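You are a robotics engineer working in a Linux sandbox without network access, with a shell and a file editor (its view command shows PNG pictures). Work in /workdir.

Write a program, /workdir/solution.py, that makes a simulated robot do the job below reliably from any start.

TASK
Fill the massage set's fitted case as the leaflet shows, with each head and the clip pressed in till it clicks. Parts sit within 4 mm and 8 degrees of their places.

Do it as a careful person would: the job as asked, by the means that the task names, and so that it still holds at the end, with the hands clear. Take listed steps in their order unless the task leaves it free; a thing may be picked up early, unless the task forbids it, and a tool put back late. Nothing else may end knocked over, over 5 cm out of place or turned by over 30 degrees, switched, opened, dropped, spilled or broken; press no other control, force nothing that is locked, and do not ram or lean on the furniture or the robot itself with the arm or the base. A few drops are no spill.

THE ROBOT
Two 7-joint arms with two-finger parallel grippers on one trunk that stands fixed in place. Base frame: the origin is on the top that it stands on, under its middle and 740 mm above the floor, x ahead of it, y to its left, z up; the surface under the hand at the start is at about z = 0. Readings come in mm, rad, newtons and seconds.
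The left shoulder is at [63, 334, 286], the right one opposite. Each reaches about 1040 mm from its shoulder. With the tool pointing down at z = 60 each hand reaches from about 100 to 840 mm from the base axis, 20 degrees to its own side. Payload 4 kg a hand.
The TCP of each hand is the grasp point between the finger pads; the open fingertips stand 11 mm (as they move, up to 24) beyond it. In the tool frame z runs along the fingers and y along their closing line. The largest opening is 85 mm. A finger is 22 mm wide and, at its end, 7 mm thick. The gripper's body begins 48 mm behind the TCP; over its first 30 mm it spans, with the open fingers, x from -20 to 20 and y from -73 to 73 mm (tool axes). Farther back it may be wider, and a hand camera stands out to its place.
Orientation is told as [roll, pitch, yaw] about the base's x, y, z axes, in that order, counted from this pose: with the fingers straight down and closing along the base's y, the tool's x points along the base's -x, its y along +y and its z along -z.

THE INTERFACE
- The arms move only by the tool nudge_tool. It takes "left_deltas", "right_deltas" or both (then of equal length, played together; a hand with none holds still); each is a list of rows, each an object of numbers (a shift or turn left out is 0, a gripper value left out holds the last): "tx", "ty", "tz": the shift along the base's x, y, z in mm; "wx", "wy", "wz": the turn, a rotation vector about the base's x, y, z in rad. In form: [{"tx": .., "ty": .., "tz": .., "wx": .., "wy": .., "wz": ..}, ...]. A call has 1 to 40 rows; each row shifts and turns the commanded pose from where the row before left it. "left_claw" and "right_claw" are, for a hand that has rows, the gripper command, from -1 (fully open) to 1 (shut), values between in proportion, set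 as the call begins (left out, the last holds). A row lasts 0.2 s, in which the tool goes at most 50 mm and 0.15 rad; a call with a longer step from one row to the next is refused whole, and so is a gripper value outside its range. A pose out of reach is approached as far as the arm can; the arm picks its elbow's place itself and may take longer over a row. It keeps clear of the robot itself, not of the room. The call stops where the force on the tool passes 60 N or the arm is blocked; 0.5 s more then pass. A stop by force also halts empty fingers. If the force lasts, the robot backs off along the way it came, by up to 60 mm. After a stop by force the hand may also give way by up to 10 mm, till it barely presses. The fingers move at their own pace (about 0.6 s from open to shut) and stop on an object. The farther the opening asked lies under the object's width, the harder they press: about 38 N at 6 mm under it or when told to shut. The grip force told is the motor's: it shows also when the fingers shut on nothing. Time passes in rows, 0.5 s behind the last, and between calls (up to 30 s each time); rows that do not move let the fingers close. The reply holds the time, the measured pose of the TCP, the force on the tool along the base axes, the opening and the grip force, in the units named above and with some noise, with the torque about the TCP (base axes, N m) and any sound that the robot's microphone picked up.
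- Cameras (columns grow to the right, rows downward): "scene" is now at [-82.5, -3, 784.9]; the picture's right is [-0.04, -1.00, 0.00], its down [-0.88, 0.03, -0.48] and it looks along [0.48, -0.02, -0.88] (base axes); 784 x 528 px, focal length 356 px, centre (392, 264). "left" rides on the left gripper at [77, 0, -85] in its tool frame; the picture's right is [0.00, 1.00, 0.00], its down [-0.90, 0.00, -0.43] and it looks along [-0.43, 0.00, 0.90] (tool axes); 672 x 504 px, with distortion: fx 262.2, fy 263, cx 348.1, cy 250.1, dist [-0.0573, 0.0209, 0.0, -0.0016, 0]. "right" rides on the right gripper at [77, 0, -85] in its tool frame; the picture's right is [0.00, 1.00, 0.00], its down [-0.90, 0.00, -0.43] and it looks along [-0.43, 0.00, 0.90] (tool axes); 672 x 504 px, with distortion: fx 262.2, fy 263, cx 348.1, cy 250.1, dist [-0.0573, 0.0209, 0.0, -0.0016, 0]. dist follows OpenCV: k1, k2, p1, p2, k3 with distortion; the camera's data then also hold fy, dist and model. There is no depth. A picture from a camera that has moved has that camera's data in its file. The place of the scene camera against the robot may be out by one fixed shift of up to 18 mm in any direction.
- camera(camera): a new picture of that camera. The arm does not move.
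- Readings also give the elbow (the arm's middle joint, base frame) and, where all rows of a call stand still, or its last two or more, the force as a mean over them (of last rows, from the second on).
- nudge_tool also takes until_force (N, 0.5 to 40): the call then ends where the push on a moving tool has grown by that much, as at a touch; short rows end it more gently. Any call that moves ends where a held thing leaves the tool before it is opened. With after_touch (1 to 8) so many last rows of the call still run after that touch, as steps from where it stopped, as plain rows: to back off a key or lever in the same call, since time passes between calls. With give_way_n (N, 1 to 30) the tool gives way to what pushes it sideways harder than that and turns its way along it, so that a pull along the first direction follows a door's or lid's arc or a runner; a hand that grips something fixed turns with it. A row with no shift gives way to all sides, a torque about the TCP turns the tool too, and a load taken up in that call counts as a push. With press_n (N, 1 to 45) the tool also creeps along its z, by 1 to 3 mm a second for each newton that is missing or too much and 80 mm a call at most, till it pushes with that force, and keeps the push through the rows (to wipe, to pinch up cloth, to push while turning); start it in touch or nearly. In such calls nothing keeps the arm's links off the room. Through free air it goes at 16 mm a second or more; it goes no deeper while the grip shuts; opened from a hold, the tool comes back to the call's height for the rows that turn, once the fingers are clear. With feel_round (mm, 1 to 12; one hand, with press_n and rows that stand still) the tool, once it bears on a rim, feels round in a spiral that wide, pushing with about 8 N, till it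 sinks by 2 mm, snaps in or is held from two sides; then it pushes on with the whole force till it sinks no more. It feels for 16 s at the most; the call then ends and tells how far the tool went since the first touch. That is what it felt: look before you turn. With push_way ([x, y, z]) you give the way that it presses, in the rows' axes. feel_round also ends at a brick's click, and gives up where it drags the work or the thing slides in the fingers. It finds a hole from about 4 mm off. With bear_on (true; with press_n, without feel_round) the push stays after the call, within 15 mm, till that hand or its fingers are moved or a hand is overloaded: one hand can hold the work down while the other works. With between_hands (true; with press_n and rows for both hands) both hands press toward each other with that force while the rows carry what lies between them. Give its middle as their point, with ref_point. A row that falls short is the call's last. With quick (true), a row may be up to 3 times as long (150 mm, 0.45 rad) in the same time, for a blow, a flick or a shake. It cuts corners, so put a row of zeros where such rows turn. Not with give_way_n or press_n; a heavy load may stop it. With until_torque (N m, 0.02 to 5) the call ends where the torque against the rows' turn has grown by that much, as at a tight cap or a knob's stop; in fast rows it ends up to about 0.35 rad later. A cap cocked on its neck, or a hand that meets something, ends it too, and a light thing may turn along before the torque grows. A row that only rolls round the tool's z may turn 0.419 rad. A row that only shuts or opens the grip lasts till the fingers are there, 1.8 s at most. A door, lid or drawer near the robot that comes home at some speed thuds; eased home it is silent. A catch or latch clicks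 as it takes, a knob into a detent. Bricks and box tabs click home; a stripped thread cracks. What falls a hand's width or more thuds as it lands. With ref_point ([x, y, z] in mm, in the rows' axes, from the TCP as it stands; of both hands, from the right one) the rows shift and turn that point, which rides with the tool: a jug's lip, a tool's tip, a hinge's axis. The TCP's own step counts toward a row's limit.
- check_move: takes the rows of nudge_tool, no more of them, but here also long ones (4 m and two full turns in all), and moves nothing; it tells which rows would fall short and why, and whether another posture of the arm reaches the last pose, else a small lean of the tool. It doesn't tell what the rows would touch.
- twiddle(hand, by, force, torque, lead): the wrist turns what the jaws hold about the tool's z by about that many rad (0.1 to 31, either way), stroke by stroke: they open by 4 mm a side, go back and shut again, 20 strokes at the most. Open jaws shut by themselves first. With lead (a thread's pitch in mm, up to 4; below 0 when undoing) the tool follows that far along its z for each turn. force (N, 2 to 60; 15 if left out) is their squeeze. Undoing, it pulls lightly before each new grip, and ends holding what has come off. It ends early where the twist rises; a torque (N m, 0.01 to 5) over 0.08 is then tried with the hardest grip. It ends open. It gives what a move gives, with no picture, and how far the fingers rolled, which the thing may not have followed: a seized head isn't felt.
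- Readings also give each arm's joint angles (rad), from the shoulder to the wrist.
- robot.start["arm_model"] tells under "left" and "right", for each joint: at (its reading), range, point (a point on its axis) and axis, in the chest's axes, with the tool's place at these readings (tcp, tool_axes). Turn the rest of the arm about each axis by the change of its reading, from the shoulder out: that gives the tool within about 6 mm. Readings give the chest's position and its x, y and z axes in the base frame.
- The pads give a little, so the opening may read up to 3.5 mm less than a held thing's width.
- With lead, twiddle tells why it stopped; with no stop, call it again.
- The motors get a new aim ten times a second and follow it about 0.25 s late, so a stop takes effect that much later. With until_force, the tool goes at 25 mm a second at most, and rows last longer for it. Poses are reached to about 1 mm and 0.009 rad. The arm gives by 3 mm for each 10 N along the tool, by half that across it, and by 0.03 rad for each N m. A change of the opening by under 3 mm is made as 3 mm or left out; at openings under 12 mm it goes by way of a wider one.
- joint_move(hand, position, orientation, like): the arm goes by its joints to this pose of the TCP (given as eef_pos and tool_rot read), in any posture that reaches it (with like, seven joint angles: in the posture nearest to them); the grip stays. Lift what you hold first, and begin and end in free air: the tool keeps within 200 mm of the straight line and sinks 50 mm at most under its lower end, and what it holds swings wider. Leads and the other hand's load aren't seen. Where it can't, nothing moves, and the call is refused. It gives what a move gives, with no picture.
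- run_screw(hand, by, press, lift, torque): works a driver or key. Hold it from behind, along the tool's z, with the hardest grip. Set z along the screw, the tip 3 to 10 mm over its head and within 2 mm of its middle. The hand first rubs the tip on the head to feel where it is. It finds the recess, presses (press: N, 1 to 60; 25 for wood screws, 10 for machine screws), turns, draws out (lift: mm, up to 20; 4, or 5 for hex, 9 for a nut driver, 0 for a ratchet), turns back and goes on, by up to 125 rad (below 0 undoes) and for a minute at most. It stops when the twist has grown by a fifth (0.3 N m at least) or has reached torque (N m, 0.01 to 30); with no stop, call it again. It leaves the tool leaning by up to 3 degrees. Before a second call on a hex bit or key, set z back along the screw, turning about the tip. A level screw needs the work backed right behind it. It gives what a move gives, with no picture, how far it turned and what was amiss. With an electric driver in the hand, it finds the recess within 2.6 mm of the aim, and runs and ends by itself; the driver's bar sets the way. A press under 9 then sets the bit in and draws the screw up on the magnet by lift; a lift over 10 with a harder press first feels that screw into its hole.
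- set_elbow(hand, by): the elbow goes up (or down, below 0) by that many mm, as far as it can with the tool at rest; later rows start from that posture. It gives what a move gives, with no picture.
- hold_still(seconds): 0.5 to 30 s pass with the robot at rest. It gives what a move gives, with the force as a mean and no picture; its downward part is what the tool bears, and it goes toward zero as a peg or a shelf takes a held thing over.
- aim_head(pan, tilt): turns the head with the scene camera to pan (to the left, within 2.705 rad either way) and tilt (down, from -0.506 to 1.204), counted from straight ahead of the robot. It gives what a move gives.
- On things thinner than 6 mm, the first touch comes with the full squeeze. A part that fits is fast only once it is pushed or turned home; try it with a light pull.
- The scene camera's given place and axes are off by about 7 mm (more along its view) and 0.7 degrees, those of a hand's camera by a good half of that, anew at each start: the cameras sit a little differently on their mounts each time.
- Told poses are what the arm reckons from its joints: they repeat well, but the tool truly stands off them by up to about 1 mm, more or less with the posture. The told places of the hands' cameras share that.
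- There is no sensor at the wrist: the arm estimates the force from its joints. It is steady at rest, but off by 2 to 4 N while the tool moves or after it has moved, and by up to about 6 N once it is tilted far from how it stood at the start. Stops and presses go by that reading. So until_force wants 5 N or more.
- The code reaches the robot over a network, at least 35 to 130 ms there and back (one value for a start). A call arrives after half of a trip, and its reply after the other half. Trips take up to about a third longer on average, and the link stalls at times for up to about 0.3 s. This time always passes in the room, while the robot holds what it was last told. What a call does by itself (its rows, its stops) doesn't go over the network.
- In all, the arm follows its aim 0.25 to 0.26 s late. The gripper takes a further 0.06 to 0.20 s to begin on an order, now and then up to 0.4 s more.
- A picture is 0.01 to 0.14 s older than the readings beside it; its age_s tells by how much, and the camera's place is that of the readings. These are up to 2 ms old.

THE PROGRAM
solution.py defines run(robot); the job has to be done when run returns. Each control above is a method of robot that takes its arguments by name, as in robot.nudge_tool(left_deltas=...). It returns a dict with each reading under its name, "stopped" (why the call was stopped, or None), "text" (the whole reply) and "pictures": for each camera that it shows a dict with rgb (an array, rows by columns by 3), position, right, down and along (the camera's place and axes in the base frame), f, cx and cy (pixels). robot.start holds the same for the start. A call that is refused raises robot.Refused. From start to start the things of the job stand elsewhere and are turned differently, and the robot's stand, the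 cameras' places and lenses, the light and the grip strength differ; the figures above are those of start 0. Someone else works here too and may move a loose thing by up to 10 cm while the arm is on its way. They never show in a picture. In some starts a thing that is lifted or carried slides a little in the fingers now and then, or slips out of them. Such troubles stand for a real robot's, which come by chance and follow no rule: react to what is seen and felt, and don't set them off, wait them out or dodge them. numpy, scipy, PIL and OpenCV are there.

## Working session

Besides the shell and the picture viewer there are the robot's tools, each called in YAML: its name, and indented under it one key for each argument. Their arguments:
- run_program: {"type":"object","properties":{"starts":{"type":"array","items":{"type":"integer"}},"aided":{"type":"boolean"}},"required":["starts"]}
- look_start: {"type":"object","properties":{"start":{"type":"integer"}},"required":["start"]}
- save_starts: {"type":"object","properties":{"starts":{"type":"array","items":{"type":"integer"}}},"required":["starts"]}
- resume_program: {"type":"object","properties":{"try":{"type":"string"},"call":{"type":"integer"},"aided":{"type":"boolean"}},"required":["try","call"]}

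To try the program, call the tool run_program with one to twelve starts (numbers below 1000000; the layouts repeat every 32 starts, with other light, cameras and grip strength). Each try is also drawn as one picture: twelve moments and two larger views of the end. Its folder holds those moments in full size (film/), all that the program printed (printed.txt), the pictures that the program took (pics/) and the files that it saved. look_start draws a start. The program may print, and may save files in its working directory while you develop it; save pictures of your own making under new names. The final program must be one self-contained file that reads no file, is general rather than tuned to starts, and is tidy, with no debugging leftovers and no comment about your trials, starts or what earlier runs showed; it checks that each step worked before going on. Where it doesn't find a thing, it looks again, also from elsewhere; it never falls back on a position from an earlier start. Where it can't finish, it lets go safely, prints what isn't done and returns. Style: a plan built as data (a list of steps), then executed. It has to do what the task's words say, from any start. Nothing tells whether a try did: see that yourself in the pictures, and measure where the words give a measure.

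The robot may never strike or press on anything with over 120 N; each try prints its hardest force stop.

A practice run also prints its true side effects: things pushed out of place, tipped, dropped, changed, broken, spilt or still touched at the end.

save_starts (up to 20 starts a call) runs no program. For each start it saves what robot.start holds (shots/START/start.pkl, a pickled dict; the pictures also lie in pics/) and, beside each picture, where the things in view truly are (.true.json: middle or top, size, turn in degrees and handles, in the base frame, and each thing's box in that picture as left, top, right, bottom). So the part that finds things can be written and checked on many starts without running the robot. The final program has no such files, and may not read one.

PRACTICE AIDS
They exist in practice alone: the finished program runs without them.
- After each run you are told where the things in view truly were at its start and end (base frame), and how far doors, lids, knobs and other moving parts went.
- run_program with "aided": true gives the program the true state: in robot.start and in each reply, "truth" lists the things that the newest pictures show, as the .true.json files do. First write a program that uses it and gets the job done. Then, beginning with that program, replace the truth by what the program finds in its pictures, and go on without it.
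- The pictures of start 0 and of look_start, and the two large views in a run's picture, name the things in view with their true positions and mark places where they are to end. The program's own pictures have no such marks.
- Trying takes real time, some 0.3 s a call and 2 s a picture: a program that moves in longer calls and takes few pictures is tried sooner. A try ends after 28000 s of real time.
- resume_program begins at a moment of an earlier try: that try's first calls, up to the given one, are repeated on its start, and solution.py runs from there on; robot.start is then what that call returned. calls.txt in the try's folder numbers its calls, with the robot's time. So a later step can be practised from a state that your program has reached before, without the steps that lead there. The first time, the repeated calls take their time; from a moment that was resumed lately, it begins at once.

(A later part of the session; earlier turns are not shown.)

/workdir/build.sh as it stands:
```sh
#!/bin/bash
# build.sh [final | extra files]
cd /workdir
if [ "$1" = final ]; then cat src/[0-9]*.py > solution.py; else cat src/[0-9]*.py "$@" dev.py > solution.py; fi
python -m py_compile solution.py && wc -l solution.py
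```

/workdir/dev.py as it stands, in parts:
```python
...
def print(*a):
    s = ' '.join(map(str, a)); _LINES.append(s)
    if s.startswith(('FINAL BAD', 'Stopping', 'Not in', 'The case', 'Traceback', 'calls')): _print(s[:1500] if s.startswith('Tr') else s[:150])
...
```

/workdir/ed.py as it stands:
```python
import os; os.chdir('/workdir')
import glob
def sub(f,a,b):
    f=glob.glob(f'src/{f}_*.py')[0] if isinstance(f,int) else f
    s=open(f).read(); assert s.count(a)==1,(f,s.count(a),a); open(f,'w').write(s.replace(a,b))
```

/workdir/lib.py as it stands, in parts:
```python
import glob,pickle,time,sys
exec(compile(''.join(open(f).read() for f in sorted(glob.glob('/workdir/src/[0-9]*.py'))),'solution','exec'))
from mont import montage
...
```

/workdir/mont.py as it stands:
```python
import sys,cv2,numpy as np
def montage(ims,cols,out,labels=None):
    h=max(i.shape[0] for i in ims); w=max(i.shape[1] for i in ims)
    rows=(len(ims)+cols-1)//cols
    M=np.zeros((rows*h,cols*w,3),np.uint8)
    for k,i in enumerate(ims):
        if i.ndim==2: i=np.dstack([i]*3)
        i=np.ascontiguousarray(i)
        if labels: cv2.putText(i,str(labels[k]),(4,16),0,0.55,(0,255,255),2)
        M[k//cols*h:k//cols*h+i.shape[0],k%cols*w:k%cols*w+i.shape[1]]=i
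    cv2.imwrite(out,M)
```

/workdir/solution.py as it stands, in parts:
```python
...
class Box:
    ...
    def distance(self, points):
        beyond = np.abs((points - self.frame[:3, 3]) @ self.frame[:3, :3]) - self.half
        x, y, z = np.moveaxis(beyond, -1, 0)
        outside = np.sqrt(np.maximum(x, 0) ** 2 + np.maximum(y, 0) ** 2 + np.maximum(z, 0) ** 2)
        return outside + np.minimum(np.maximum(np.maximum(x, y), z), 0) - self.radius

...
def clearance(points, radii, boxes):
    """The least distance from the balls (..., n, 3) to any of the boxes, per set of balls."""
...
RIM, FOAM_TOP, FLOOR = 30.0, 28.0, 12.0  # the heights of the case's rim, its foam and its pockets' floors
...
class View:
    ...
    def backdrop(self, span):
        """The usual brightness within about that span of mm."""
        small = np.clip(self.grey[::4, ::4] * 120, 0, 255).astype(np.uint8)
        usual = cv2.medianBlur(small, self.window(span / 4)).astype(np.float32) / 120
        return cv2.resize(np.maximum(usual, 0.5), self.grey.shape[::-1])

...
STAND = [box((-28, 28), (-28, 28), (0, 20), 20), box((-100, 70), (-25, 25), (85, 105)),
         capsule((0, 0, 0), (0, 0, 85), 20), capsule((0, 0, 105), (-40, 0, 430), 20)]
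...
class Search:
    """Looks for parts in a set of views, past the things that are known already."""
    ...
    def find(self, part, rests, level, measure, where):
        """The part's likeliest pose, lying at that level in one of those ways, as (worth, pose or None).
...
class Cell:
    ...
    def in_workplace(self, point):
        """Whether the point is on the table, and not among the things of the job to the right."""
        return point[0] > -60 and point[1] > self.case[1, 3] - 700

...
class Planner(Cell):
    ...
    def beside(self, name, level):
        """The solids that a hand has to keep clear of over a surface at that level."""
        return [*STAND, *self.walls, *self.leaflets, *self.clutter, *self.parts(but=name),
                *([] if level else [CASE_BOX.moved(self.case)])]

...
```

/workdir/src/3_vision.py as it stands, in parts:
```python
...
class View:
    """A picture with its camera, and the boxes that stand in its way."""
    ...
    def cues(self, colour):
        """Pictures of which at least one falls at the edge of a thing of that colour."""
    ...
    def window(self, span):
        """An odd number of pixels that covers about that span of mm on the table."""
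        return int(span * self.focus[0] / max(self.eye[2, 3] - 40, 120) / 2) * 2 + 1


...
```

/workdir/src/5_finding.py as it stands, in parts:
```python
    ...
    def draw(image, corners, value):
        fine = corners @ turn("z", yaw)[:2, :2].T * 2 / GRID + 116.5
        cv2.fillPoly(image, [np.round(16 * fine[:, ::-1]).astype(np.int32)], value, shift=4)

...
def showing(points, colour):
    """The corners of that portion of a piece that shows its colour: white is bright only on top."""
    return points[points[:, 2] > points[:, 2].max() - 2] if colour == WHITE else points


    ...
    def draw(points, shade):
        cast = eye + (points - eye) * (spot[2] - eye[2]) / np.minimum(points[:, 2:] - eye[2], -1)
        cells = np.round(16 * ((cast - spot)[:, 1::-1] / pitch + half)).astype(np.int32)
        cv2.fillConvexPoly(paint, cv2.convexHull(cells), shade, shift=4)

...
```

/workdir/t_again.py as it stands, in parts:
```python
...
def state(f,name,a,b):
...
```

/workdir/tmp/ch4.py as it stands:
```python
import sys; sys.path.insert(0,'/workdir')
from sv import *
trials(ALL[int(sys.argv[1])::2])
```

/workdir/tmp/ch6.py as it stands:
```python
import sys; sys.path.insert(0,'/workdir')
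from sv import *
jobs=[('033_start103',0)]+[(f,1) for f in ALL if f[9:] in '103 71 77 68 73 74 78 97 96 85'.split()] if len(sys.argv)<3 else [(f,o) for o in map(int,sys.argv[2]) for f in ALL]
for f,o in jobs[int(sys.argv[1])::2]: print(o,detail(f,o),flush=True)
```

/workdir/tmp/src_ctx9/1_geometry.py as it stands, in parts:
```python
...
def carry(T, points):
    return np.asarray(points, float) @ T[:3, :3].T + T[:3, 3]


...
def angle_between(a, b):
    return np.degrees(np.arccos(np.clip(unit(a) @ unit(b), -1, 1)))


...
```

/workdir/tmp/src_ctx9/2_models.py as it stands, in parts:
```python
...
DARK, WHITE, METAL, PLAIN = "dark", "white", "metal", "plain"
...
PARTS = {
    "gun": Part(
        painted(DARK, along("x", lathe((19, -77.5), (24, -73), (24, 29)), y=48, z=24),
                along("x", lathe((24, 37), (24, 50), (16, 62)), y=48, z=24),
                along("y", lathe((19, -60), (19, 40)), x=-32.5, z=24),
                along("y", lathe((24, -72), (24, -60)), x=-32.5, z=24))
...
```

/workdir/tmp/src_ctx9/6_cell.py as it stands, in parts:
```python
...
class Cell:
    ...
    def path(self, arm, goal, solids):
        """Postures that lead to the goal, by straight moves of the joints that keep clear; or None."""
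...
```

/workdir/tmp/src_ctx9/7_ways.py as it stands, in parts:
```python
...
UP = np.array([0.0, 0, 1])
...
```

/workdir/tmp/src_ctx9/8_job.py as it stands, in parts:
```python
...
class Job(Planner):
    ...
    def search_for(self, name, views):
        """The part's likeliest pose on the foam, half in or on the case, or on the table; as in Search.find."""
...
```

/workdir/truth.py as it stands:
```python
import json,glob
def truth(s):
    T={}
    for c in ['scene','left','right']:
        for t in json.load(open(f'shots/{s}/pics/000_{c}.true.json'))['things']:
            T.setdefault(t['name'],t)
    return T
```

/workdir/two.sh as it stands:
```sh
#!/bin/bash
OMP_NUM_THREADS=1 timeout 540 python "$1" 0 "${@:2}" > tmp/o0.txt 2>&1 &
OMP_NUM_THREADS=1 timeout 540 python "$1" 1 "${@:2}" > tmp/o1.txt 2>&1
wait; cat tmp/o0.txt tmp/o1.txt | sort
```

```bash
cd /workdir; grep -n "STAND =" -A4 src/*.py; grep -n "def clearance" -A8 src/*.py; grep -n "in_workplace\|backdrop" src/*.py; cat > tmp/e1.py <<'E'
from ed import sub
sub(3,'''            around = (cv2.blur(self.grey * pale, (self.window(45),) * 2) + 1e-3) / (
                cv2.blur(pale, (self.window(45),) * 2) + 1e-3)
            mask = np.clip((self.grey / around - 1.02) / 0.08, 0, 1) * pale
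''','''            light, area = (cv2.blur(image, (self.window(45),) * 2) + 1e-3 for image in (self.grey * pale, pale))
            mask = np.clip((self.grey * area / light - 1.02) / 0.08, 0, 1) * pale
''')
sub(5,'''        if colour not in part.colours or colour == WHITE:
            draw(points, 1)
        if colour in part.colours:
            draw(showing(points, colour), part.colours.index(colour) + 2)
    if WHITE in part.colours:
        paint[paint == 1] = 0
''','''        if colour in part.colours:
            draw(showing(points, colour), part.colours.index(colour) + 2)
        else:
            draw(points, 0 if WHITE in part.colours else 1)  # it is darker than white, else of no known shade
''')
sub(5,'spots[:12] for guess','spots[:30] for guess')
sub(5,'guess: -guess[0])[:5]','guess: -guess[0])[:6]')
E
PYTHONPATH=. python tmp/e1.py; time ./two.sh tmp/ch6.py
```

```text
src/4_arm.py:5:STAND = [box((-28, 28), (-28, 28), (0, 20), 20), box((-100, 70), (-25, 25), (85, 105)),
src/4_arm.py-6-         capsule((0, 0, 0), (0, 0, 85), 20), capsule((0, 0, 105), (-40, 0, 430), 20)]
src/4_arm.py-7-STAND += [b for y in (-332, 332) for b in (capsule((60, y, 0), (60, y, 286), 48),
src/4_arm.py-8-                                           capsule((60, y, 285), (60, y, 287), 68))]
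src/4_arm.py-9-
src/1_geometry.py:148:def clearance(points, radii, boxes):
src/1_geometry.py-149-    """The least distance from the balls (..., n, 3) to any of the boxes, per set of balls."""
src/1_geometry.py-150-    least = np.full(points.shape[:-2], 40.0)
src/1_geometry.py-151-    flat, reach = points.reshape(-1, 3), np.max(radii) + 40
src/1_geometry.py-152-    low, high = flat.min(0) - reach, flat.max(0) + reach
src/1_geometry.py-153-    for b in boxes:
src/1_geometry.py-154-        extent = np.abs(b.frame[:3, :3]) @ b.half + b.radius
src/1_geometry.py-155-        if (b.frame[:3, 3] + extent > low).all() and (b.frame[:3, 3] - extent < high).all():
src/1_geometry.py-156-            least = np.minimum(least, (b.distance(points) - radii).min(-1))
src/3_vision.py:80:            shade = value / self.backdrop(220)
src/3_vision.py:91:    def backdrop(self, span):
src/6_cell.py:54:    def in_workplace(self, point):
src/8_job.py:33:            worth, T = search.find(PARTS[name], PARTS[name].rests[:1], 0, measure, self.in_workplace)
src/8_job.py:53:                  (beside, 0, lambda spot: self.in_workplace(spot) and clearance(spot[None], 0, strange) > 0)]
0 103 ok  0.22 rank [(18, 8)] own 0.48 0mm   0 falsescore 0.34 fit ((0.64), 190) false ((0.34), 78)
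1 103 ok  0.13 rank [(20, 12)] own 0.37 2mm   0 falsescore 0.32 fit ((0.52), 154) false ((0.34), 78)
1 68  ok  0.15 rank [(4, 4)]  own 0.39 0mm  -3 falsescore 0.29 fit ((0.59), 148) false ((0.25), 89)
1 71  BAD 0.00 rank []        own 0.29 0mm   0 falsescore 0.26 fit (0, 0) false ((0.31), 52)
1 73  ok  0.13 rank [(4, 10)] own 0.27 2mm   5 falsescore 0.43 fit ((0.62), 224) false ((0.48), 116)
1 74  ok  0.13 rank [(5, 7)]  own 0.37 0mm  -2 falsescore 0.51 fit ((0.56), 170) false ((0.28), 41)
1 77  ok  0.13 rank [(15, 7)] own 0.39 0mm   6 falsescore 0.41 fit ((0.53), 128) false ((0.55), 58)
1 77  ok  0.13 rank [(15, 7)] own 0.39 0mm   6 falsescore 0.44 fit ((0.53), 129) false ((0.55), 62)
1 78  ok  0.13 rank [(2, 14)] own 0.37 0mm  -2 falsescore 0.44 fit ((0.55), 120) false ((0.68), 38)
1 85  ok  0.15 rank [(5, 7)]  own 0.34 0mm   5 falsescore 0.40 fit ((0.6), 239) false ((0.37), 26)
1 96  ok  0.15 rank [(8, 7)]  own 0.35 0mm  -3 falsescore 0.40 fit ((0.6), 168) false ((0.28), 74)
1 97  ok  0.13 rank [(7, 14)] own 0.28 5mm   2 falsescore 0.41 fit ((0.61), 218) false ((0.58), 21)
real	0m50.057s
user	1m32.950s
sys	0m1.387s
```

```bash
cd /workdir; grep -l "charger" runs/0[23]*/printed.txt | while read f; do grep -H "^charger:" $f | cut -c1-140; done | head -50; cat b.sh; sed -n 1,60p dev.py
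```

```text
#!/bin/bash
python /workdir/brief.py "$@" | grep -v "^   [a-z]*\[[0-9]*: [LR][0-9]* x \(refused \)\?[LR][0-9]* \(refused \)\?\(snap \)\?b[0-9.]* \(round[^ ]* \)\?\(snap \)\?p24$" | grep -v "^   calls"

# ======================================================================== practice wrapper
import pickle as _pickle, time as _time, traceback as _tb
np.set_printoptions(precision=2, suppress=True, linewidth=220)
_print, _LINES = print, []
def print(*a):
    s = ' '.join(map(str, a)); _LINES.append(s)
    if s.startswith(('FINAL BAD', 'Stopping', 'Not in', 'The case', 'Traceback', 'calls')): _print(s[:1500] if s.startswith('Tr') else s[:150])
class _Spy:
    def __init__(s, robot):
        s.r, s.Refused, s.start, s.log, s.n, s.truth, s.clock = robot, robot.Refused, robot.start, [], 0, {}, 0
        s.keep('start', {}, robot.start)
    def keep(s, name, kw, rep):
        r = dict(rep)
        if 'pictures' in r: r['pictures'] = {c: {k: v for k, v in p.items() if k != 'rgb'} for c, p in r['pictures'].items()}
        s.log.append((s.n, name, kw, r)); s.clock = rep.get('clock', s.clock)
        for t in rep.get('truth', None) or []: s.truth[t['name']] = t
    def __getattr__(s, name):
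        def f(**kw):
            s.n += 1
            try: rep = getattr(s.r, name)(**kw)
            except s.Refused as e:
                s.log.append((s.n, name, kw, {'refused': str(e)})); print('   REFUSED', s.n, name, e); raise
            s.keep(name, kw, rep)
            ex = [l[:200] for l in rep['text'].split('\n') if not l.startswith(('left_', 'right_', 'clock', 'chest', 'head pan', 'truth')) and 'joints allow' not in l and 'by as much as was asked' not in l]
            if ex and name not in ('camera', 'check_move'): print('   TEXT', s.n, name, ex)
            return rep
        return f
_run = run
def run(robot):
    global SPY
    SPY = _Spy(robot); t0 = _time.time()
    try:
        _run(SPY)
        if 'truth' in robot.start: _final()
    except Exception: print(_tb.format_exc())
    finally:
        _pickle.dump(SPY.log, open('log.pkl', 'wb')); _pickle.dump(globals().get('REC'), open('rec.pkl', 'wb'))
        print('calls', SPY.n, 'clock', SPY.clock, 'real', round(_time.time() - t0), 'cpu', round(_time.process_time()))
        open('dbg.txt', 'w').write('\n'.join(_LINES) + '\n')
_KEY = dict(gun='display massage gun', battery='battery pack', charger='charger', bottle='oil bottle', clip='holding clip')
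def _tru(n): return SPY.truth.get(_KEY.get(n, n + ' head'))
def _final():
    SPY.truth = {}
    for c in ('left', 'right', 'scene'): SPY.camera(camera=c)
    c = SPY.truth['fitted case']; C = shift(*c['centre'][:2]) @ turn('z', c['yaw']); out = []; bad = []
    for n, p in PARTS.items():
        t = _tru(n)
        if not t: out.append(n + ' unseen'); continue
        e = np.linalg.norm(carry(C @ p.place, p.middle) - t['centre']); per = {0: 0, 1: 360, 2: 180}[p.turns]
        y = per and abs((t['yaw'] - c['yaw'] + per / 2) % per - per / 2)
        out.append(f"{n} {e:.1f}/{t['tilt']}/{y:.0f}")
        if e > 3.5 or t['tilt'] > 6 or y > 6: bad.append(n)
    print('FINAL', 'BAD ' + str(bad) if bad else 'OK', ' '.join(out))
def _say(*a): print(f'[{SPY.n} {SPY.clock:.0f}s]', *a)
def _wrap(cls, name, before=None, after=None):
    f = getattr(cls, name)
    def g(self, *a, **k):
        b = before(self, *a, **k) if before else None
        r = f(self, *a, **k)
```

```bash
cd /workdir; sed -n 60,140p dev.py; grep -n "charger" runs/033*/dbg.txt runs/025*/dbg.txt runs/023*/dbg.txt runs/019*/dbg.txt runs/027_start78/dbg.txt| grep -i "search\|again\|slipped\|DROP" | cut -c1-170 | head -60
```

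```text
        r = f(self, *a, **k)
        if after: after(self, r, b, *a, **k)
        return r
    setattr(cls, name, g)
def _err(n, T):
    t = _tru(n); return None if not t else (carry(T, PARTS[n].middle) - t['centre']).round(1)
def _tw(T): return untwist(T) * [1, 1, 1, 57.3, 57.3, 57.3]
def _lean(T): return round(angle_between(T[:3, 2], -UP))
def _hand(a):
    t = _tru(a.load.name); T = a.tool @ a.load.pose
    return t and f"err {_err(a.load.name, T)} tilt {angle_between(T[:3, 2], UP):.0f}/{t['tilt']}"
if 'Job' in globals():
    _wrap(Arm, 'read', after=lambda s, r, b, rep: setattr(s, 'force', np.array(rep[s.side + '_force'])))
    _wrap(Job, 'take_stock', after=lambda s, r, b: _say('stock', {n: (None if n not in s.poses or _err(n, s.poses[n]) is None else round(float(np.linalg.norm(_err(n, s.poses[n]))))) for n in PARTS}, 'clutter', len(s.clutter)))
    _wrap(Job, 'carry_out', before=lambda s, a, n: _say('=====', n))
    _wrap(Job, 'go_to_start', before=lambda s, k: _say('stroke', k.arm.side, k.load.name, 'at', k.end[:3, 3].round(), 'lean', _lean(k.end), 'w', k.load.width, 'cost', round(k.cost, 1)))
    _wrap(Job, 'hand_over', before=lambda s, g, t: _say('handover', g.end[:3, 3].round(), _tw(inverse(g.end) @ t.end).round()))
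    _wrap(Job, 'find_again', before=lambda s, n: _say('FIND AGAIN', n), after=lambda s, r, b, n: _say(' found', _err(n, s.poses[n]), _tru(n)))
    _wrap(Job, 'park', before=lambda s, a, k: _say('park', a.side))
    _wrap(Job, 'feel', after=lambda s, r, b, a, T, **k: (r or apart(a.tool, T)[0] > 1.5) and _say(' feel', k, 'miss', a.tool[:3, 3] - T[:3, 3], 'F', a.force, 'gap', a.gap, r, a.load and f'bottom {(a.tool @ a.load.pose)[2, 3]:.1f}'))
    def _fits():
        r = ' '.join(_FITS[:3]) + (f' +{len(_FITS) - 3}' if len(_FITS) > 3 else ''); _FITS.clear(); return r
    _FITS = []
    _wrap(Job, 'check_load', before=lambda s, a, v: (_FITS.clear(), a.load.pose)[1], after=lambda s, r, b, a, v: _say(' load', len(v), _fits(), _tw(shift(z=-10) @ a.load.pose @ inverse(b) @ shift(z=10)).round(1), _hand(a), 'gap', a.gap))
    _wrap(Job, 'refit', before=lambda s, k, h: _FITS.clear(), after=lambda s, r, b, k, h: _say(' refit', _fits(), _err(k.load.name, r)))
    _wrap(Job, 'case_in', after=lambda s, r, b, v, a: _say(' case', _tw(inverse(s.case) @ r).round(1)) if apart(s.case, r)[0] > 1.5 else 0)
    _wrap(Job, 'carry_out', after=lambda s, r, b, a, n: _say(' SEAT', n))
    _fit_part = fit_part
    def fit_part(part, T, views, *a, **k):
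        r = _fit_part(part, T, views, *a, **k)
        _FITS.append(f'({r.share:.2f} n{r.count} {apart(T, r.pose)[0]:.1f}/{apart(T, r.pose)[1]:.1f})')
        return r
    REC = []
    def _rec(kind, name, T, views, s): REC.extend((getattr(v, 'n', 0), kind, name, T.copy(), v.eye.copy()) for v in views)
    _wrap(Job, 'look', after=lambda s, r, b, c: setattr(r, 'n', SPY.n))
    _wrap(Job, 'check_load', after=lambda s, r, b, a, v: _rec('load', a.load.name, a.tool @ a.load.pose, v, s))
    _wrap(Job, 'case_in', after=lambda s, r, b, v, a: _rec('case', 'case', r, [v], s))
    _wrap(Job, 'refit', after=lambda s, r, b, k, h: _rec('refit', k.load.name, r, [s.latest[k.arm.side]], s))
runs/033_start103/dbg.txt:226:[662 1338s] FIND AGAIN charger
runs/033_start103/dbg.txt:229:[702 1445s] FIND AGAIN charger
runs/033_start104/dbg.txt:228:DROPPED charger at [45. -4.] -> [42. -3. 79.] tilt 0
runs/033_start104/dbg.txt:229:charger: the charger slipped out of the fingers
runs/033_start104/dbg.txt:230:[664 1291s] FIND AGAIN charger
runs/033_start104/dbg.txt:234:[717 1461s] FIND AGAIN charger
runs/025_start65/dbg.txt:229:charger: the charger slipped out of the fingers
runs/025_start65/dbg.txt:230:[600 1229s] FIND AGAIN charger
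runs/025_start67/dbg.txt:335:DROPPED charger at [ 56. -97.] -> [ 64. -58.  48.] tilt 84
runs/025_start67/dbg.txt:336:charger: the charger slipped out of the fingers
runs/025_start67/dbg.txt:337:[950 1968s] FIND AGAIN charger
runs/025_start67/dbg.txt:350:[982 2039s] FIND AGAIN charger
runs/025_start67/dbg.txt:382:[1051 2196s] FIND AGAIN charger
runs/025_start67/dbg.txt:412:[1138 2367s] FIND AGAIN charger
runs/025_start70/dbg.txt:217:DROPPED charger at [  1. -51.] -> [  2. -52.  60.] tilt 0
runs/025_start70/dbg.txt:218:charger: the charger slipped out of the fingers
runs/025_start70/dbg.txt:219:[749 1588s] FIND AGAIN charger
runs/025_start70/dbg.txt:237:[806 1719s] FIND AGAIN charger
runs/025_start75/dbg.txt:247:DROPPED charger at [117. -29.] -> [116. -29.  60.] tilt 0
runs/025_start75/dbg.txt:248:charger: the charger slipped out of the fingers
runs/025_start75/dbg.txt:249:[664 1373s] FIND AGAIN charger
runs/025_start75/dbg.txt:252:[711 1524s] FIND AGAIN charger
runs/023_start42/dbg.txt:248:charger: the charger slipped out of the fingers
runs/023_start42/dbg.txt:249:[684 1374s] FIND AGAIN charger
runs/019_start11/dbg.txt:183:DROPPED charger at [-60. -65.] -> [   2. -107.   50.] tilt 119
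runs/019_start11/dbg.txt:184:charger: the charger slipped out of the fingers
runs/019_start11/dbg.txt:185:[569 1270s] FIND AGAIN charger
```

```bash
cd /workdir; sed -n 226,232p runs/033_start103/dbg.txt | cut -c1-330; sed -n 230,232p runs/025_start65/dbg.txt | cut -c1-330;  sed -n 337,338p runs/025_start67/dbg.txt | cut -c1-330; sed -n 219,220p runs/025_start70/dbg.txt | cut -c1-330; sed -n 249,250p runs/025_start75/dbg.txt | cut -c1-330; sed -n 249,250p runs/023_start42/dbg.txt | cut -c1-330; sed -n 185,186p runs/019_start11/dbg.txt | cut -c1-330
```

```text
[662 1338s] FIND AGAIN charger
[702 1445s]  found [173.4 611.2 -10.4] {'name': 'charger', 'centre': [110.0, -570.0, 32.0], 'size': [45.0, 29.0, 64.0], 'yaw': 168.0, 'tilt': 0, 'foot_top_z': [0.0, 64.0]}
charger: the charger can't be taken from where it seems to lie
[702 1445s] FIND AGAIN charger
[734 1580s]  found [174.2 608.9  -9. ] {'name': 'charger', 'centre': [110.0, -570.0, 32.0], 'size': [45.0, 29.0, 64.0], 'yaw': 168.0, 'tilt': 0, 'foot_top_z': [0.0, 64.0]}
DEAD: there is no way on for the charger
[734 1580s] park left
[600 1229s] FIND AGAIN charger
[604 1231s] park left
[612 1250s]  found [-0.3 -1.5 -1.5] {'name': 'charger', 'centre': [417.0, -169.0, 15.0], 'size': [45.0, 29.0, 64.0], 'yaw': 168.0, 'tilt': 90, 'foot_top_z': [0.0, 29.0]}
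[950 1968s] FIND AGAIN charger
[961 1989s]  found [-11.    7.9   0.8] {'name': 'charger', 'centre': [319.0, 129.0, 48.0], 'size': [45.0, 29.0, 64.0], 'yaw': 103.0, 'tilt': 84, 'foot_top_z': [28.0, 67.0]}
[749 1588s] FIND AGAIN charger
[753 1590s] park right
[664 1373s] FIND AGAIN charger
[711 1524s]  found [ 28.7 281.9 -31.6] {'name': 'charger', 'centre': [321.0, -10.0, 60.0], 'size': [45.0, 29.0, 64.0], 'yaw': -77.0, 'tilt': 0, 'foot_top_z': [28.0, 92.0]}
[684 1374s] FIND AGAIN charger
[695 1394s]  found [-0.6 -0.5  1.5] {'name': 'charger', 'centre': [546.0, -347.0, 32.0], 'size': [45.0, 29.0, 64.0], 'yaw': 29.0, 'tilt': 0, 'foot_top_z': [0.0, 64.0]}
[569 1270s] FIND AGAIN charger
[573 1272s] park right
```

```bash
cd /workdir; sed -i "s#glob.glob('/workdir/src/\[0-9\]\*.py')#glob.glob(__import__('os').environ.get('SRC','/workdir/src')+'/[0-9]*.py')#" lib.py; head -2 lib.py; cat > tmp/ch10.py <<'E'
import sys,os; sys.path.insert(0,'/workdir')
if sys.argv[1]=='0': os.environ['SRC']='/workdir/tmp/src_ctx9'
from t_again import *
C=[('033_start103',662,680,702),('025_start65',600,612),('025_start67',950,961),('025_start70',749,762,780),('025_start75',664,676,690),('023_start42',684,695),('019_start11',569,582),('033_start104',664,676)]
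for f,a,*bs in C[int(sys.argv[2]):int(sys.argv[3])]:
    j,V,t=state(f,'charger',a,max(bs)); p=PARTS['charger']
    for b in bs:
        W=[v for v in V if v.n<=b]; t0=time.time(); w,T=j.search_for('charger',W)
        print(f,b,['old','new'][int(sys.argv[1])],len(W),round(w,2),None if T is None else (carry(T,p.middle)-t['centre']).round(),None if T is None else round(angle_between(T[:3,2],UP)),t['tilt'],round(time.time()-t0),'s',flush=True)
    View.mask.cache_clear(); View.cues.cache_clear()
E
time ./two.sh tmp/ch10.py 0 8
```

```text
import glob,pickle,time,sys
exec(compile(''.join(open(f).read() for f in sorted(glob.glob(__import__('os').environ.get('SRC','/workdir/src')+'/[0-9]*.py'))),'solution','exec'))
019_start11 582 new 8 0.51 [ 0. -0. -1.] 120 119 20 s
019_start11 582 old 8 0.69 [ 0. -0. -1.] 120 119 14 s
023_start42 695 new 7 0.55 [-1. -1. -1.] 0 0 18 s
023_start42 695 old 7 0.6 [-1. -1. -1.] 0 0 13 s
025_start65 612 new 7 0.46 [-0. -2. -4.] 91 90 20 s
025_start65 612 old 7 0.49 [-0. -2. -4.] 91 90 16 s
025_start67 961 new 8 0.44 [-19.  -4.  -3.] 94 84 23 s
025_start67 961 old 8 0.44 [-19.  -4.  -3.] 94 84 16 s
025_start70 762 new 8 0.46 [-73. 246. -95.] 0 42 16 s
025_start70 762 old 8 0 None None 42 15 s
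025_start70 780 new 12 0.45 [-73. 246. -96.] 0 42 21 s
025_start70 780 old 12 0.37 [ -80.  240. -106.] 90 42 17 s
025_start75 676 new 8 0.39 [ 1. -0. -1.] 0 0 20 s
025_start75 676 old 8 0.15 [  -7. -423.  -35.] 88 0 16 s
025_start75 690 new 16 0.39 [ 1. -0. -1.] 0 0 23 s
025_start75 690 old 16 0.2 [ 93. 192.   3.] 1 0 24 s
033_start103 680 new 12 0.14 [230. 531.  34.] 2 0 20 s
033_start103 680 old 12 0.22 [173. 611. -11.] 88 0 18 s
033_start103 702 new 24 0.22 [-0. -1. -2.] 2 0 29 s
033_start103 702 old 24 0.18 [173. 611. -10.] 89 0 25 s
033_start104 676 new 8 0.15 [ 86.  96. -18.] 12 0 22 s
033_start104 676 old 8 0.25 [-47. 179. -25.] 98 0 17 s
real	6m44.963s
user	12m10.006s
sys	0m1.683s
```

```bash
cd /workdir; cat > tmp/e1.py <<'E'
from ed import sub
sub(3,'shade = value / self.backdrop(220)','shade = value / self.backdrop()')
sub(3,'''    def backdrop(self, span):
        """The usual brightness within about that span of mm."""''','''    def backdrop(self):
        """The usual brightness around each pixel."""''')
sub(3,'self.window(span / 4)','self.window(55)')
sub(6,'''        return point[0] > -60 and point[1] > self.case[1, 3] - 700
''','''        return point[0] > -60 and point[1] > self.case[1, 3] - 700 and clearance(point[None], 0, STAND) > 5
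''')
sub(8,'''        places = [(above, FOAM_TOP, self.over_case),
                  (above, FLOOR + 4, lambda spot: case.distance(spot) < part.size),
                  (beside, 0, lambda spot: self.in_workplace(spot) and clearance(spot[None], 0, strange) > 0)]
        return max((search.find(part, part.rests, level, measure, where) for search, level, where in places),
                   key=lambda option: option[0])
''','''        on_table = beside.find(part, part.rests, 0, measure,
                               lambda spot: self.in_workplace(spot) and clearance(spot[None], 0, strange) > 0)
        on_case = [above.find(part, part.rests, FOAM_TOP, measure, self.over_case),
                   above.find(part, part.rests, FLOOR + 4, measure, lambda spot: case.distance(spot) < part.size)]
        likely = 1 if name in self.taken else 0.5  # hardly anything but a drop gets a part onto the case
        return max(on_table, *[(worth * likely, T) for worth, T in on_case], key=lambda option: option[0])
''')
sub(8,'''        """The part's likeliest pose on the foam, half in or on the case, or on the table; as in Search.find."""''','''        """The part's likeliest pose on the table, on the foam, or half in or on the case; as in Search.find."""''')
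E
PYTHONPATH=. python tmp/e1.py; ./build.sh; tail -3 solution.py | cut -c1-100; time ./two.sh tmp/ch4.py
```

```text
2097 solution.py
    _wrap(Job, 'check_load', after=lambda s, r, b, a, v: _rec('load', a.load.name, a.tool @ a.load.p
    _wrap(Job, 'case_in', after=lambda s, r, b, v, a: _rec('case', 'case', r, [v], s))
    _wrap(Job, 'refit', after=lambda s, r, b, k, h: _rec('refit', k.load.name, r, [s.latest[k.arm.si
026_start68 ok  0.37 false 0.00 None            ok  0.15 false 0.00 None          
026_start69 ok  0.45 false 0.00 None            ok  0.28 false 0.00 None          
026_start71 ok  0.26 false 0.00 None            BAD 0.00 false 0.00 None          
026_start73 ok  0.44 false 0.00 None            ok  0.13 false 0.00 None          
026_start74 ok  0.39 false 0.00 None            ok  0.13 false 0.00 None          
027_start76 ok  0.48 false 0.00 None            ok  0.19 false 0.00 None          
027_start77 ok  0.37 false 0.00 None            ok  0.13 false 0.00 None          
027_start78 ok  0.34 false 0.00 None            ok  0.13 false 0.00 None          
027_start79 ok  0.40 false 0.00 None            ok  0.19 false 0.00 None          
027_start80 ok  0.44 false 0.00 None            ok  0.19 false 0.00 None          
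027_start81 ok  0.42 false 0.00 None            ok  0.29 false 0.00 None          
028_start77 ok  0.37 false 0.00 None            ok  0.13 false 0.00 None          
028_start82 ok  0.48 false 0.00 None            ok  0.20 false 0.00 None          
028_start83 ok  0.44 false 0.00 None            ok  0.23 false 0.00 None          
028_start84 ok  0.45 false 0.00 None            ok  0.29 false 0.00 None          
028_start85 ok  0.41 false 0.00 None            ok  0.15 false 0.00 None          
031_start100 ok  0.41 false 0.00 None            ok  0.25 false 0.00 None          
031_start55 ok  0.42 false 0.00 None            ok  0.23 false 0.00 None          
031_start96 ok  0.42 false 0.00 None            ok  0.15 false 0.00 None          
031_start97 ok  0.39 false 0.00 None            ok  0.13 false 0.00 None          
031_start98 ok  0.42 false 0.00 None            ok  0.15 false 0.00 None          
031_start99 ok  0.40 false 0.00 None            ok  0.23 false 0.00 None          
032_start101 ok  0.52 false 0.00 None            ok  0.37 false 0.00 None          
032_start102 ok  0.36 false 0.00 None            ok  0.21 false 0.00 None          
032_start54 ok  0.44 false 0.00 None            ok  0.16 false 0.00 None          
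032_start56 ok  0.42 false 0.00 None            ok  0.30 false 0.00 None          
032_start57 ok  0.43 false 0.00 None            ok  0.20 false 0.00 None          
032_start58 ok  0.43 false 0.00 None            ok  0.16 false 0.00 None          
033_start103 ok  0.22 false 0.00 None            ok  0.13 false 0.00 None          
033_start104 ok  0.38 false 0.00 None            ok  0.21 false 0.00 None          
real	5m53.677s
user	11m23.080s
sys	0m3.362s
```

run_program:
  starts: [103,105,106,107,108]
  aided: true

```text
start 103: the program ran to its end; ended at 906 s after 489 calls; force stops 0; side effects: none; picture: runs/034_start103/film.png
truly, at the start (base frame, mm): fitted case middle [370.0, -130.0, 15.0], turned -90.0 degrees; display massage gun middle [276.0, 187.0, 24.0], turned 86.0 degrees; battery pack middle [190.0, -90.0, 18.0], turned -4.0 degrees; charger middle [110.0, -570.0, 32.0], turned 168.0 degrees; oil bottle middle [444.0, -375.0, 38.0], turned -3.0 degrees; ball head middle [165.0, -242.0, 16.0], turned -152.0 degrees; flat head middle [448.0, -562.0, 15.0], turned -58.0 degrees; bullet head middle [225.0, -373.0, 12.0], turned 118.0 degrees; fork head middle [347.0, -523.0, 10.0], turned 151.0 degrees; cushion head middle [378.0, -414.0, 18.0], turned -45.0 degrees; wedge head middle [257.0, -552.0, 11.0], turned -1.0 degrees; dome head middle [189.0, -488.0, 14.0], turned -66.0 degrees; holding clip middle [484.0, 184.0, 10.0], turned -127.0 degrees; leaflet middle [631.0, -146.0, 133.0], turned -87.0 degrees; bulb cage middle [365.0, -675.0, 38.0], turned -90.0 degrees; pink shade middle [265.0, -675.0, 9.0], turned -90.0 degrees
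truly, at the end (base frame, mm): fitted case middle [370.0, -130.0, 15.0], turned -90.0 degrees; display massage gun middle [341.0, -50.0, 36.0], turned -91.0 degrees; battery pack middle [322.0, -171.0, 30.0], turned 90.0 degrees; charger middle [293.0, -255.0, 44.0], turned -90.0 degrees; oil bottle middle [366.0, -255.0, 50.0], turned 30.0 degrees; ball head middle [451.0, 23.0, 45.0], turned -179.0 degrees; flat head middle [452.0, -28.0, 38.0], turned 136.0 degrees; bullet head middle [452.0, -79.0, 46.0], turned 180.0 degrees; fork head middle [452.0, -130.0, 45.0], turned 90.0 degrees; cushion head middle [452.0, -181.0, 41.0], turned 180.0 degrees; wedge head middle [452.0, -232.0, 45.0], turned 90.0 degrees; dome head middle [452.0, -283.0, 38.0], turned 170.0 degrees; holding clip middle [325.0, -18.0, 39.0], turned 90.0 degrees; bulb cage middle [365.0, -675.0, 38.0], turned -90.0 degrees; pink shade middle [265.0, -675.0, 9.0], turned -90.0 degrees; leaflet middle [631.0, -146.0, 133.0], turned -87.0 degrees
The case is filled.
calls 489 clock 906.1 real 586 cpu 131

start 105: the program ran to its end; ended at 855 s after 462 calls; force stops 0; side effects: none; picture: runs/034_start105/film.png
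truly, at the start (base frame, mm): fitted case middle [397.0, 163.0, 15.0], turned -94.0 degrees; display massage gun middle [311.0, 569.0, 24.0], turned -87.0 degrees; battery pack middle [466.0, 479.0, 18.0], turned 160.0 degrees; charger middle [454.0, -155.0, 32.0], turned 175.0 degrees; oil bottle middle [299.0, -325.0, 38.0], turned -173.0 degrees; ball head middle [203.0, -110.0, 16.0], turned 97.0 degrees; flat head middle [406.0, -307.0, 15.0], turned -33.0 degrees; bullet head middle [398.0, -235.0, 12.0], turned 43.0 degrees; fork head middle [193.0, 103.0, 10.0], turned -70.0 degrees; cushion head middle [666.0, -178.0, 18.0], turned 17.0 degrees; wedge head middle [61.0, -240.0, 11.0], turned -71.0 degrees; dome head middle [357.0, -128.0, 14.0], turned 112.0 degrees; holding clip middle [312.0, 420.0, 10.0], turned -176.0 degrees; leaflet middle [649.0, 144.0, 133.0], turned -90.0 degrees; bulb cage middle [365.0, -425.0, 38.0], turned -90.0 degrees
truly, at the end (base frame, mm): fitted case middle [397.0, 163.0, 15.0], turned -94.0 degrees; display massage gun middle [376.0, 245.0, 36.0], turned -94.0 degrees; battery pack middle [345.0, 126.0, 30.0], turned 87.0 degrees; charger middle [311.0, 45.0, 44.0], turned -94.0 degrees; oil bottle middle [382.0, 40.0, 50.0], turned -150.0 degrees; ball head middle [488.0, 311.0, 45.0], turned -92.0 degrees; flat head middle [485.0, 259.0, 38.0], turned 177.0 degrees; bullet head middle [482.0, 208.0, 46.0], turned 178.0 degrees; fork head middle [479.0, 158.0, 45.0], turned 86.0 degrees; cushion head middle [475.0, 107.0, 41.0], turned -94.0 degrees; wedge head middle [472.0, 56.0, 45.0], turned 86.0 degrees; dome head middle [469.0, 5.0, 38.0], turned 176.0 degrees; holding clip middle [359.0, 278.0, 39.0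], turned 86.0 degrees; leaflet middle [649.0, 144.0, 133.0], turned -90.0 degrees
The case is filled.
calls 462 clock 854.2 real 561 cpu 114

start 106: the program ran to its end; ended at 1021 s after 514 calls; force stops 0; side effects: none; picture: runs/034_start106/film.png
truly, at the start (base frame, mm): fitted case middle [320.0, 55.0, 15.0], turned -177.0 degrees; display massage gun middle [152.0, 544.0, 24.0], turned 177.0 degrees; battery pack middle [441.0, 309.0, 18.0], turned -12.0 degrees; charger middle [540.0, -410.0, 32.0], turned 14.0 degrees; oil bottle middle [445.0, -209.0, 38.0], turned 75.0 degrees; ball head middle [307.0, -254.0, 16.0], turned -120.0 degrees; flat head middle [462.0, -111.0, 15.0], turned 156.0 degrees; bullet head middle [445.0, -360.0, 12.0], turned -132.0 degrees; fork head middle [271.0, -138.0, 10.0], turned 9.0 degrees; cushion head middle [609.0, -221.0, 18.0], turned 34.0 degrees; wedge head middle [161.0, -265.0, 11.0], turned -63.0 degrees; dome head middle [514.0, -312.0, 14.0], turned 77.0 degrees; holding clip middle [206.0, 294.0, 10.0], turned -158.0 degrees; leaflet middle [642.0, 133.0, 133.0], turned -90.0 degrees; bulb cage middle [365.0, -425.0, 38.0], turned -90.0 degrees; bulb cage middle [365.0, -515.0, 38.0], turned -90.0 degrees
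truly, at the end (base frame, mm): fitted case middle [320.0, 55.0, 15.0], turned -177.0 degrees; display massage gun middle [398.0, 88.0, 36.0], turned -177.0 degrees; battery pack middle [277.0, 101.0, 30.0], turned 4.0 degrees; charger middle [191.0, 124.0, 44.0], turned -177.0 degrees; oil bottle middle [194.0, 52.0, 50.0], turned 85.0 degrees; ball head middle [478.0, -17.0, 45.0], turned -179.0 degrees; flat head middle [427.0, -21.0, 38.0], turned -176.0 degrees; bullet head middle [376.0, -24.0, 46.0], turned 82.0 degrees; fork head middle [325.0, -27.0, 45.0], turned -175.0 degrees; cushion head middle [275.0, -30.0, 41.0], turned 85.0 degrees; wedge head middle [223.0, -33.0, 45.0], turned 4.0 degrees; dome head middle [173.0, -36.0, 38.0], turned 101.0 degrees; holding clip middle [429.0, 107.0, 39.0], turned 4.0 degrees; leaflet middle [642.0, 133.0, 133.0], turned -90.0 degrees
The case is filled.
calls 514 clock 1020.3 real 631 cpu 132

start 107: the program ran to its end; ended at 894 s after 477 calls; force stops 0; side effects: none; picture: runs/034_start107/film.png
truly, at the start (base frame, mm): fitted case middle [353.0, 105.0, 15.0], turned -91.0 degrees; display massage gun middle [280.0, 468.0, 24.0], turned 40.0 degrees; battery pack middle [432.0, 467.0, 18.0], turned 175.0 degrees; charger middle [370.0, -351.0, 32.0], turned -70.0 degrees; oil bottle middle [270.0, -255.0, 38.0], turned 34.0 degrees; ball head middle [89.0, -230.0, 16.0], turned 0.0 degrees; flat head middle [303.0, -149.0, 15.0], turned -65.0 degrees; bullet head middle [571.0, -133.0, 12.0], turned 96.0 degrees; fork head middle [449.0, -147.0, 10.0], turned -74.0 degrees; cushion head middle [440.0, -232.0, 18.0], turned -91.0 degrees; wedge head middle [189.0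, -251.0, 11.0], turned 1.0 degrees; dome head middle [158.0, -60.0, 14.0], turned 59.0 degrees; holding clip middle [448.0, 352.0, 10.0], turned -16.0 degrees; leaflet middle [628.0, 218.0, 133.0], turned -90.0 degrees; bulb cage middle [365.0, -425.0, 38.0], turned -90.0 degrees; bulb cage middle [365.0, -515.0, 38.0], turned -90.0 degrees
truly, at the end (base frame, mm): fitted case middle [353.0, 106.0, 15.0], turned -91.0 degrees; display massage gun middle [327.0, 187.0, 36.0], turned -91.0 degrees; battery pack middle [303.0, 65.0, 30.0], turned 88.0 degrees; charger middle [271.0, -17.0, 44.0], turned -92.0 degrees; oil bottle middle [344.0, -20.0, 50.0], turned 11.0 degrees; ball head middle [438.0, 257.0, 45.0], turned 134.0 degrees; flat head middle [437.0, 206.0, 38.0], turned -155.0 degrees; bullet head middle [436.0, 155.0, 46.0], turned 180.0 degrees; fork head middle [435.0, 104.0, 45.0], turned 89.0 degrees; cushion head middle [434.0, 53.0, 41.0], turned 178.0 degrees; wedge head middle [432.0, 2.0, 45.0], turned 89.0 degrees; dome head middle [431.0, -49.0, 38.0], turned 179.0 degrees; holding clip middle [310.0, 219.0, 39.0], turned 89.0 degrees; bulb cage middle [365.0, -425.0, 38.0], turned -90.0 degrees; bulb cage middle [365.0, -515.0, 38.0], turned -90.0 degrees; leaflet middle [628.0, 218.0, 133.0], turned -90.0 degrees
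The case is filled.
calls 477 clock 893.3 real 562 cpu 116

start 108: the program ran to its end; ended at 885 s after 466 calls; force stops 0; side effects: none; picture: runs/034_start108/film.png
truly, at the start (base frame, mm): fitted case middle [388.0, 72.0, 15.0], turned -91.0 degrees; display massage gun middle [270.0, 494.0, 24.0], turned 133.0 degrees; battery pack middle [495.0, 406.0, 18.0], turned -23.0 degrees; charger middle [496.0, -161.0, 32.0], turned 85.0 degrees; oil bottle middle [416.0, -212.0, 38.0], turned 108.0 degrees; ball head middle [271.0, -259.0, 16.0], turned 125.0 degrees; flat head middle [601.0, -348.0, 15.0], turned -10.0 degrees; bullet head middle [489.0, -311.0, 12.0], turned -19.0 degrees; fork head middle [121.0, -63.0, 10.0], turned 83.0 degrees; cushion head middle [117.0, -233.0, 18.0], turned 105.0 degrees; wedge head middle [372.0, -352.0, 11.0], turned 49.0 degrees; dome head middle [227.0, -53.0, 14.0], turned -39.0 degrees; holding clip middle [72.0, 179.0, 10.0], turned 65.0 degrees; leaflet middle [640.0, 110.0, 133.0], turned -89.0 degrees; bulb cage middle [365.0, -475.0, 38.0], turned -90.0 degrees; bulb cage middle [365.0, -565.0, 38.0], turned -90.0 degrees
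truly, at the end (base frame, mm): fitted case middle [388.0, 72.0, 15.0], turned -91.0 degrees; display massage gun middle [361.0, 153.0, 36.0], turned -90.0 degrees; battery pack middle [339.0, 32.0, 30.0], turned -90.0 degrees; charger middle [309.0, -53.0, 44.0], turned 90.0 degrees; oil bottle middle [382.0, -54.0, 50.0], turned 179.0 degrees; ball head middle [472.0, 224.0, 45.0], turned -88.0 degrees; flat head middle [472.0, 172.0, 38.0], turned -178.0 degrees; bullet head middle [471.0, 122.0, 46.0], turned 180.0 degrees; fork head middle [470.0, 71.0, 45.0], turned 90.0 degrees; cushion head middle [470.0, 20.0, 41.0], turned 180.0 degrees; wedge head middle [469.0, -31.0, 45.0], turned 89.0 degrees; dome head middle [469.0, -82.0, 38.0], turned 87.0 degrees; holding clip middle [345.0, 185.0, 39.0], turned 89.0 degrees; leaflet middle [640.0, 110.0, 133.0], turned -89.0 degrees
The case is filled.
calls 466 clock 884.3 real 551 cpu 113
```

```bash
cd /workdir; ./b.sh 034 | cut -c1-220; grep -h FINAL runs/034*/dbg.txt; grep -A14 "===== charger" runs/034_start103/dbg.txt | cut -c1-200
```

```text
034_start103 stock []
   dome[343: R8 R7 touch L0 x R1 b16.9 snap p24
   FINAL OK worst 1.2 unseen 0
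034_start105 stock []
   FINAL OK worst 1.9 unseen 0
034_start106 stock []
   clip[74: R0 touch <the clip is not where it was> FIND[83 found [ 0.4 -1.5  2.1] tilt90 z0.0 R1 x L1 b12.0 snap p24
   wedge[321: L15 <the left hand was stopped: stopped in row 3 (left hand): the held thing left the> <the wedge slipped out of the fingers> FIND[332 found [ 0.  -0.4  0.1] tilt90 z0.0 L13 x refused R0 b14.9 snap p24
   FINAL OK worst 2.4 unseen 0
034_start107 stock []
   FINAL OK worst 2.2 unseen 0
034_start108 stock []
   FINAL OK worst 1.8 unseen 0
FINAL OK gun 1.2/0/1 clip 0.1/0/0 ball 1.0/2/0 flat 0.0/1/0 bullet 0.0/0/0 fork 0.0/0/0 cushion 0.0/0/0 wedge 0.0/0/0 dome 0.5/0/0 battery 1.1/0/0 charger 1.0/0/0 bottle 1.1/0/0
FINAL OK gun 1.4/0/0 clip 0.9/0/0 ball 1.8/1/0 flat 0.9/1/0 bullet 0.4/1/0 fork 0.7/0/0 cushion 0.6/0/0 wedge 0.6/1/0 dome 1.1/0/0 battery 0.7/0/1 charger 1.4/0/0 bottle 1.9/0/0
FINAL OK gun 1.4/0/0 clip 1.3/0/1 ball 2.1/0/0 flat 1.0/1/0 bullet 0.8/1/0 fork 0.7/1/2 cushion 1.7/1/0 wedge 1.0/0/1 dome 1.9/1/0 battery 1.1/0/1 charger 2.4/0/0 bottle 1.8/0/0
FINAL OK gun 0.6/0/0 clip 0.1/0/0 ball 0.6/0/0 flat 0.6/1/0 bullet 0.6/1/0 fork 0.6/0/0 cushion 0.6/0/0 wedge 1.3/0/0 dome 1.5/0/0 battery 1.0/0/1 charger 1.9/0/1 bottle 2.2/0/0
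FINAL OK gun 0.4/0/1 clip 0.1/0/0 ball 0.8/1/0 flat 0.6/1/0 bullet 0.5/1/0 fork 0.4/1/1 cushion 1.0/0/0 wedge 0.9/0/0 dome 1.8/1/0 battery 0.9/0/1 charger 1.8/0/1 bottle 1.7/0/0
[430 813s] ===== charger
[430 813s] stroke right charger at [ 110. -573.   45.] lean 15 w 45 cost 3.1
[433 821s]  refit (0.98 n116 0.4/1.1) [ 0.3 -0.1 -0.1]
[436 826s]  refit (0.94 n204 0.5/0.0) [ 0.3  0.4 -0.1]
[439 830s] stroke right charger at [ 295. -255.   56.] lean 15 w 45 cost 0.5
[439 830s] park left
[442 838s]  load 1 (0.89 n162 0.0/0.0) (0.90 n163 0.6/1.4) [-0.  0.  0.  0. -0. -0.] err [-0.8  0.6  0.4] tilt 0/0 gap 45.2
[448 845s]  feel {'force': 10, 'step': 3} miss [-0.03  0.08 12.54] F [0.  2.2 2.5] gap 45.2 True bottom 12.0
[451 849s] stroke left charger at [ 292. -255.  100.] lean 0 w 0 cost 0.3
[451 849s] park right
[456 859s]  feel {} miss [ 0.45  0.15 14.8 ] F [0.5 0.3 2.1] gap 0.0 True None
[458 861s]  SEAT charger
[458 861s] ===== bottle
[458 861s] stroke right bottle at [ 444. -375.   48.] lean 0 w 32 cost 0.8
[461 866s]  refit (0.90 n78 0.6/0.0) [-0.3  0.1 -0.4]
```

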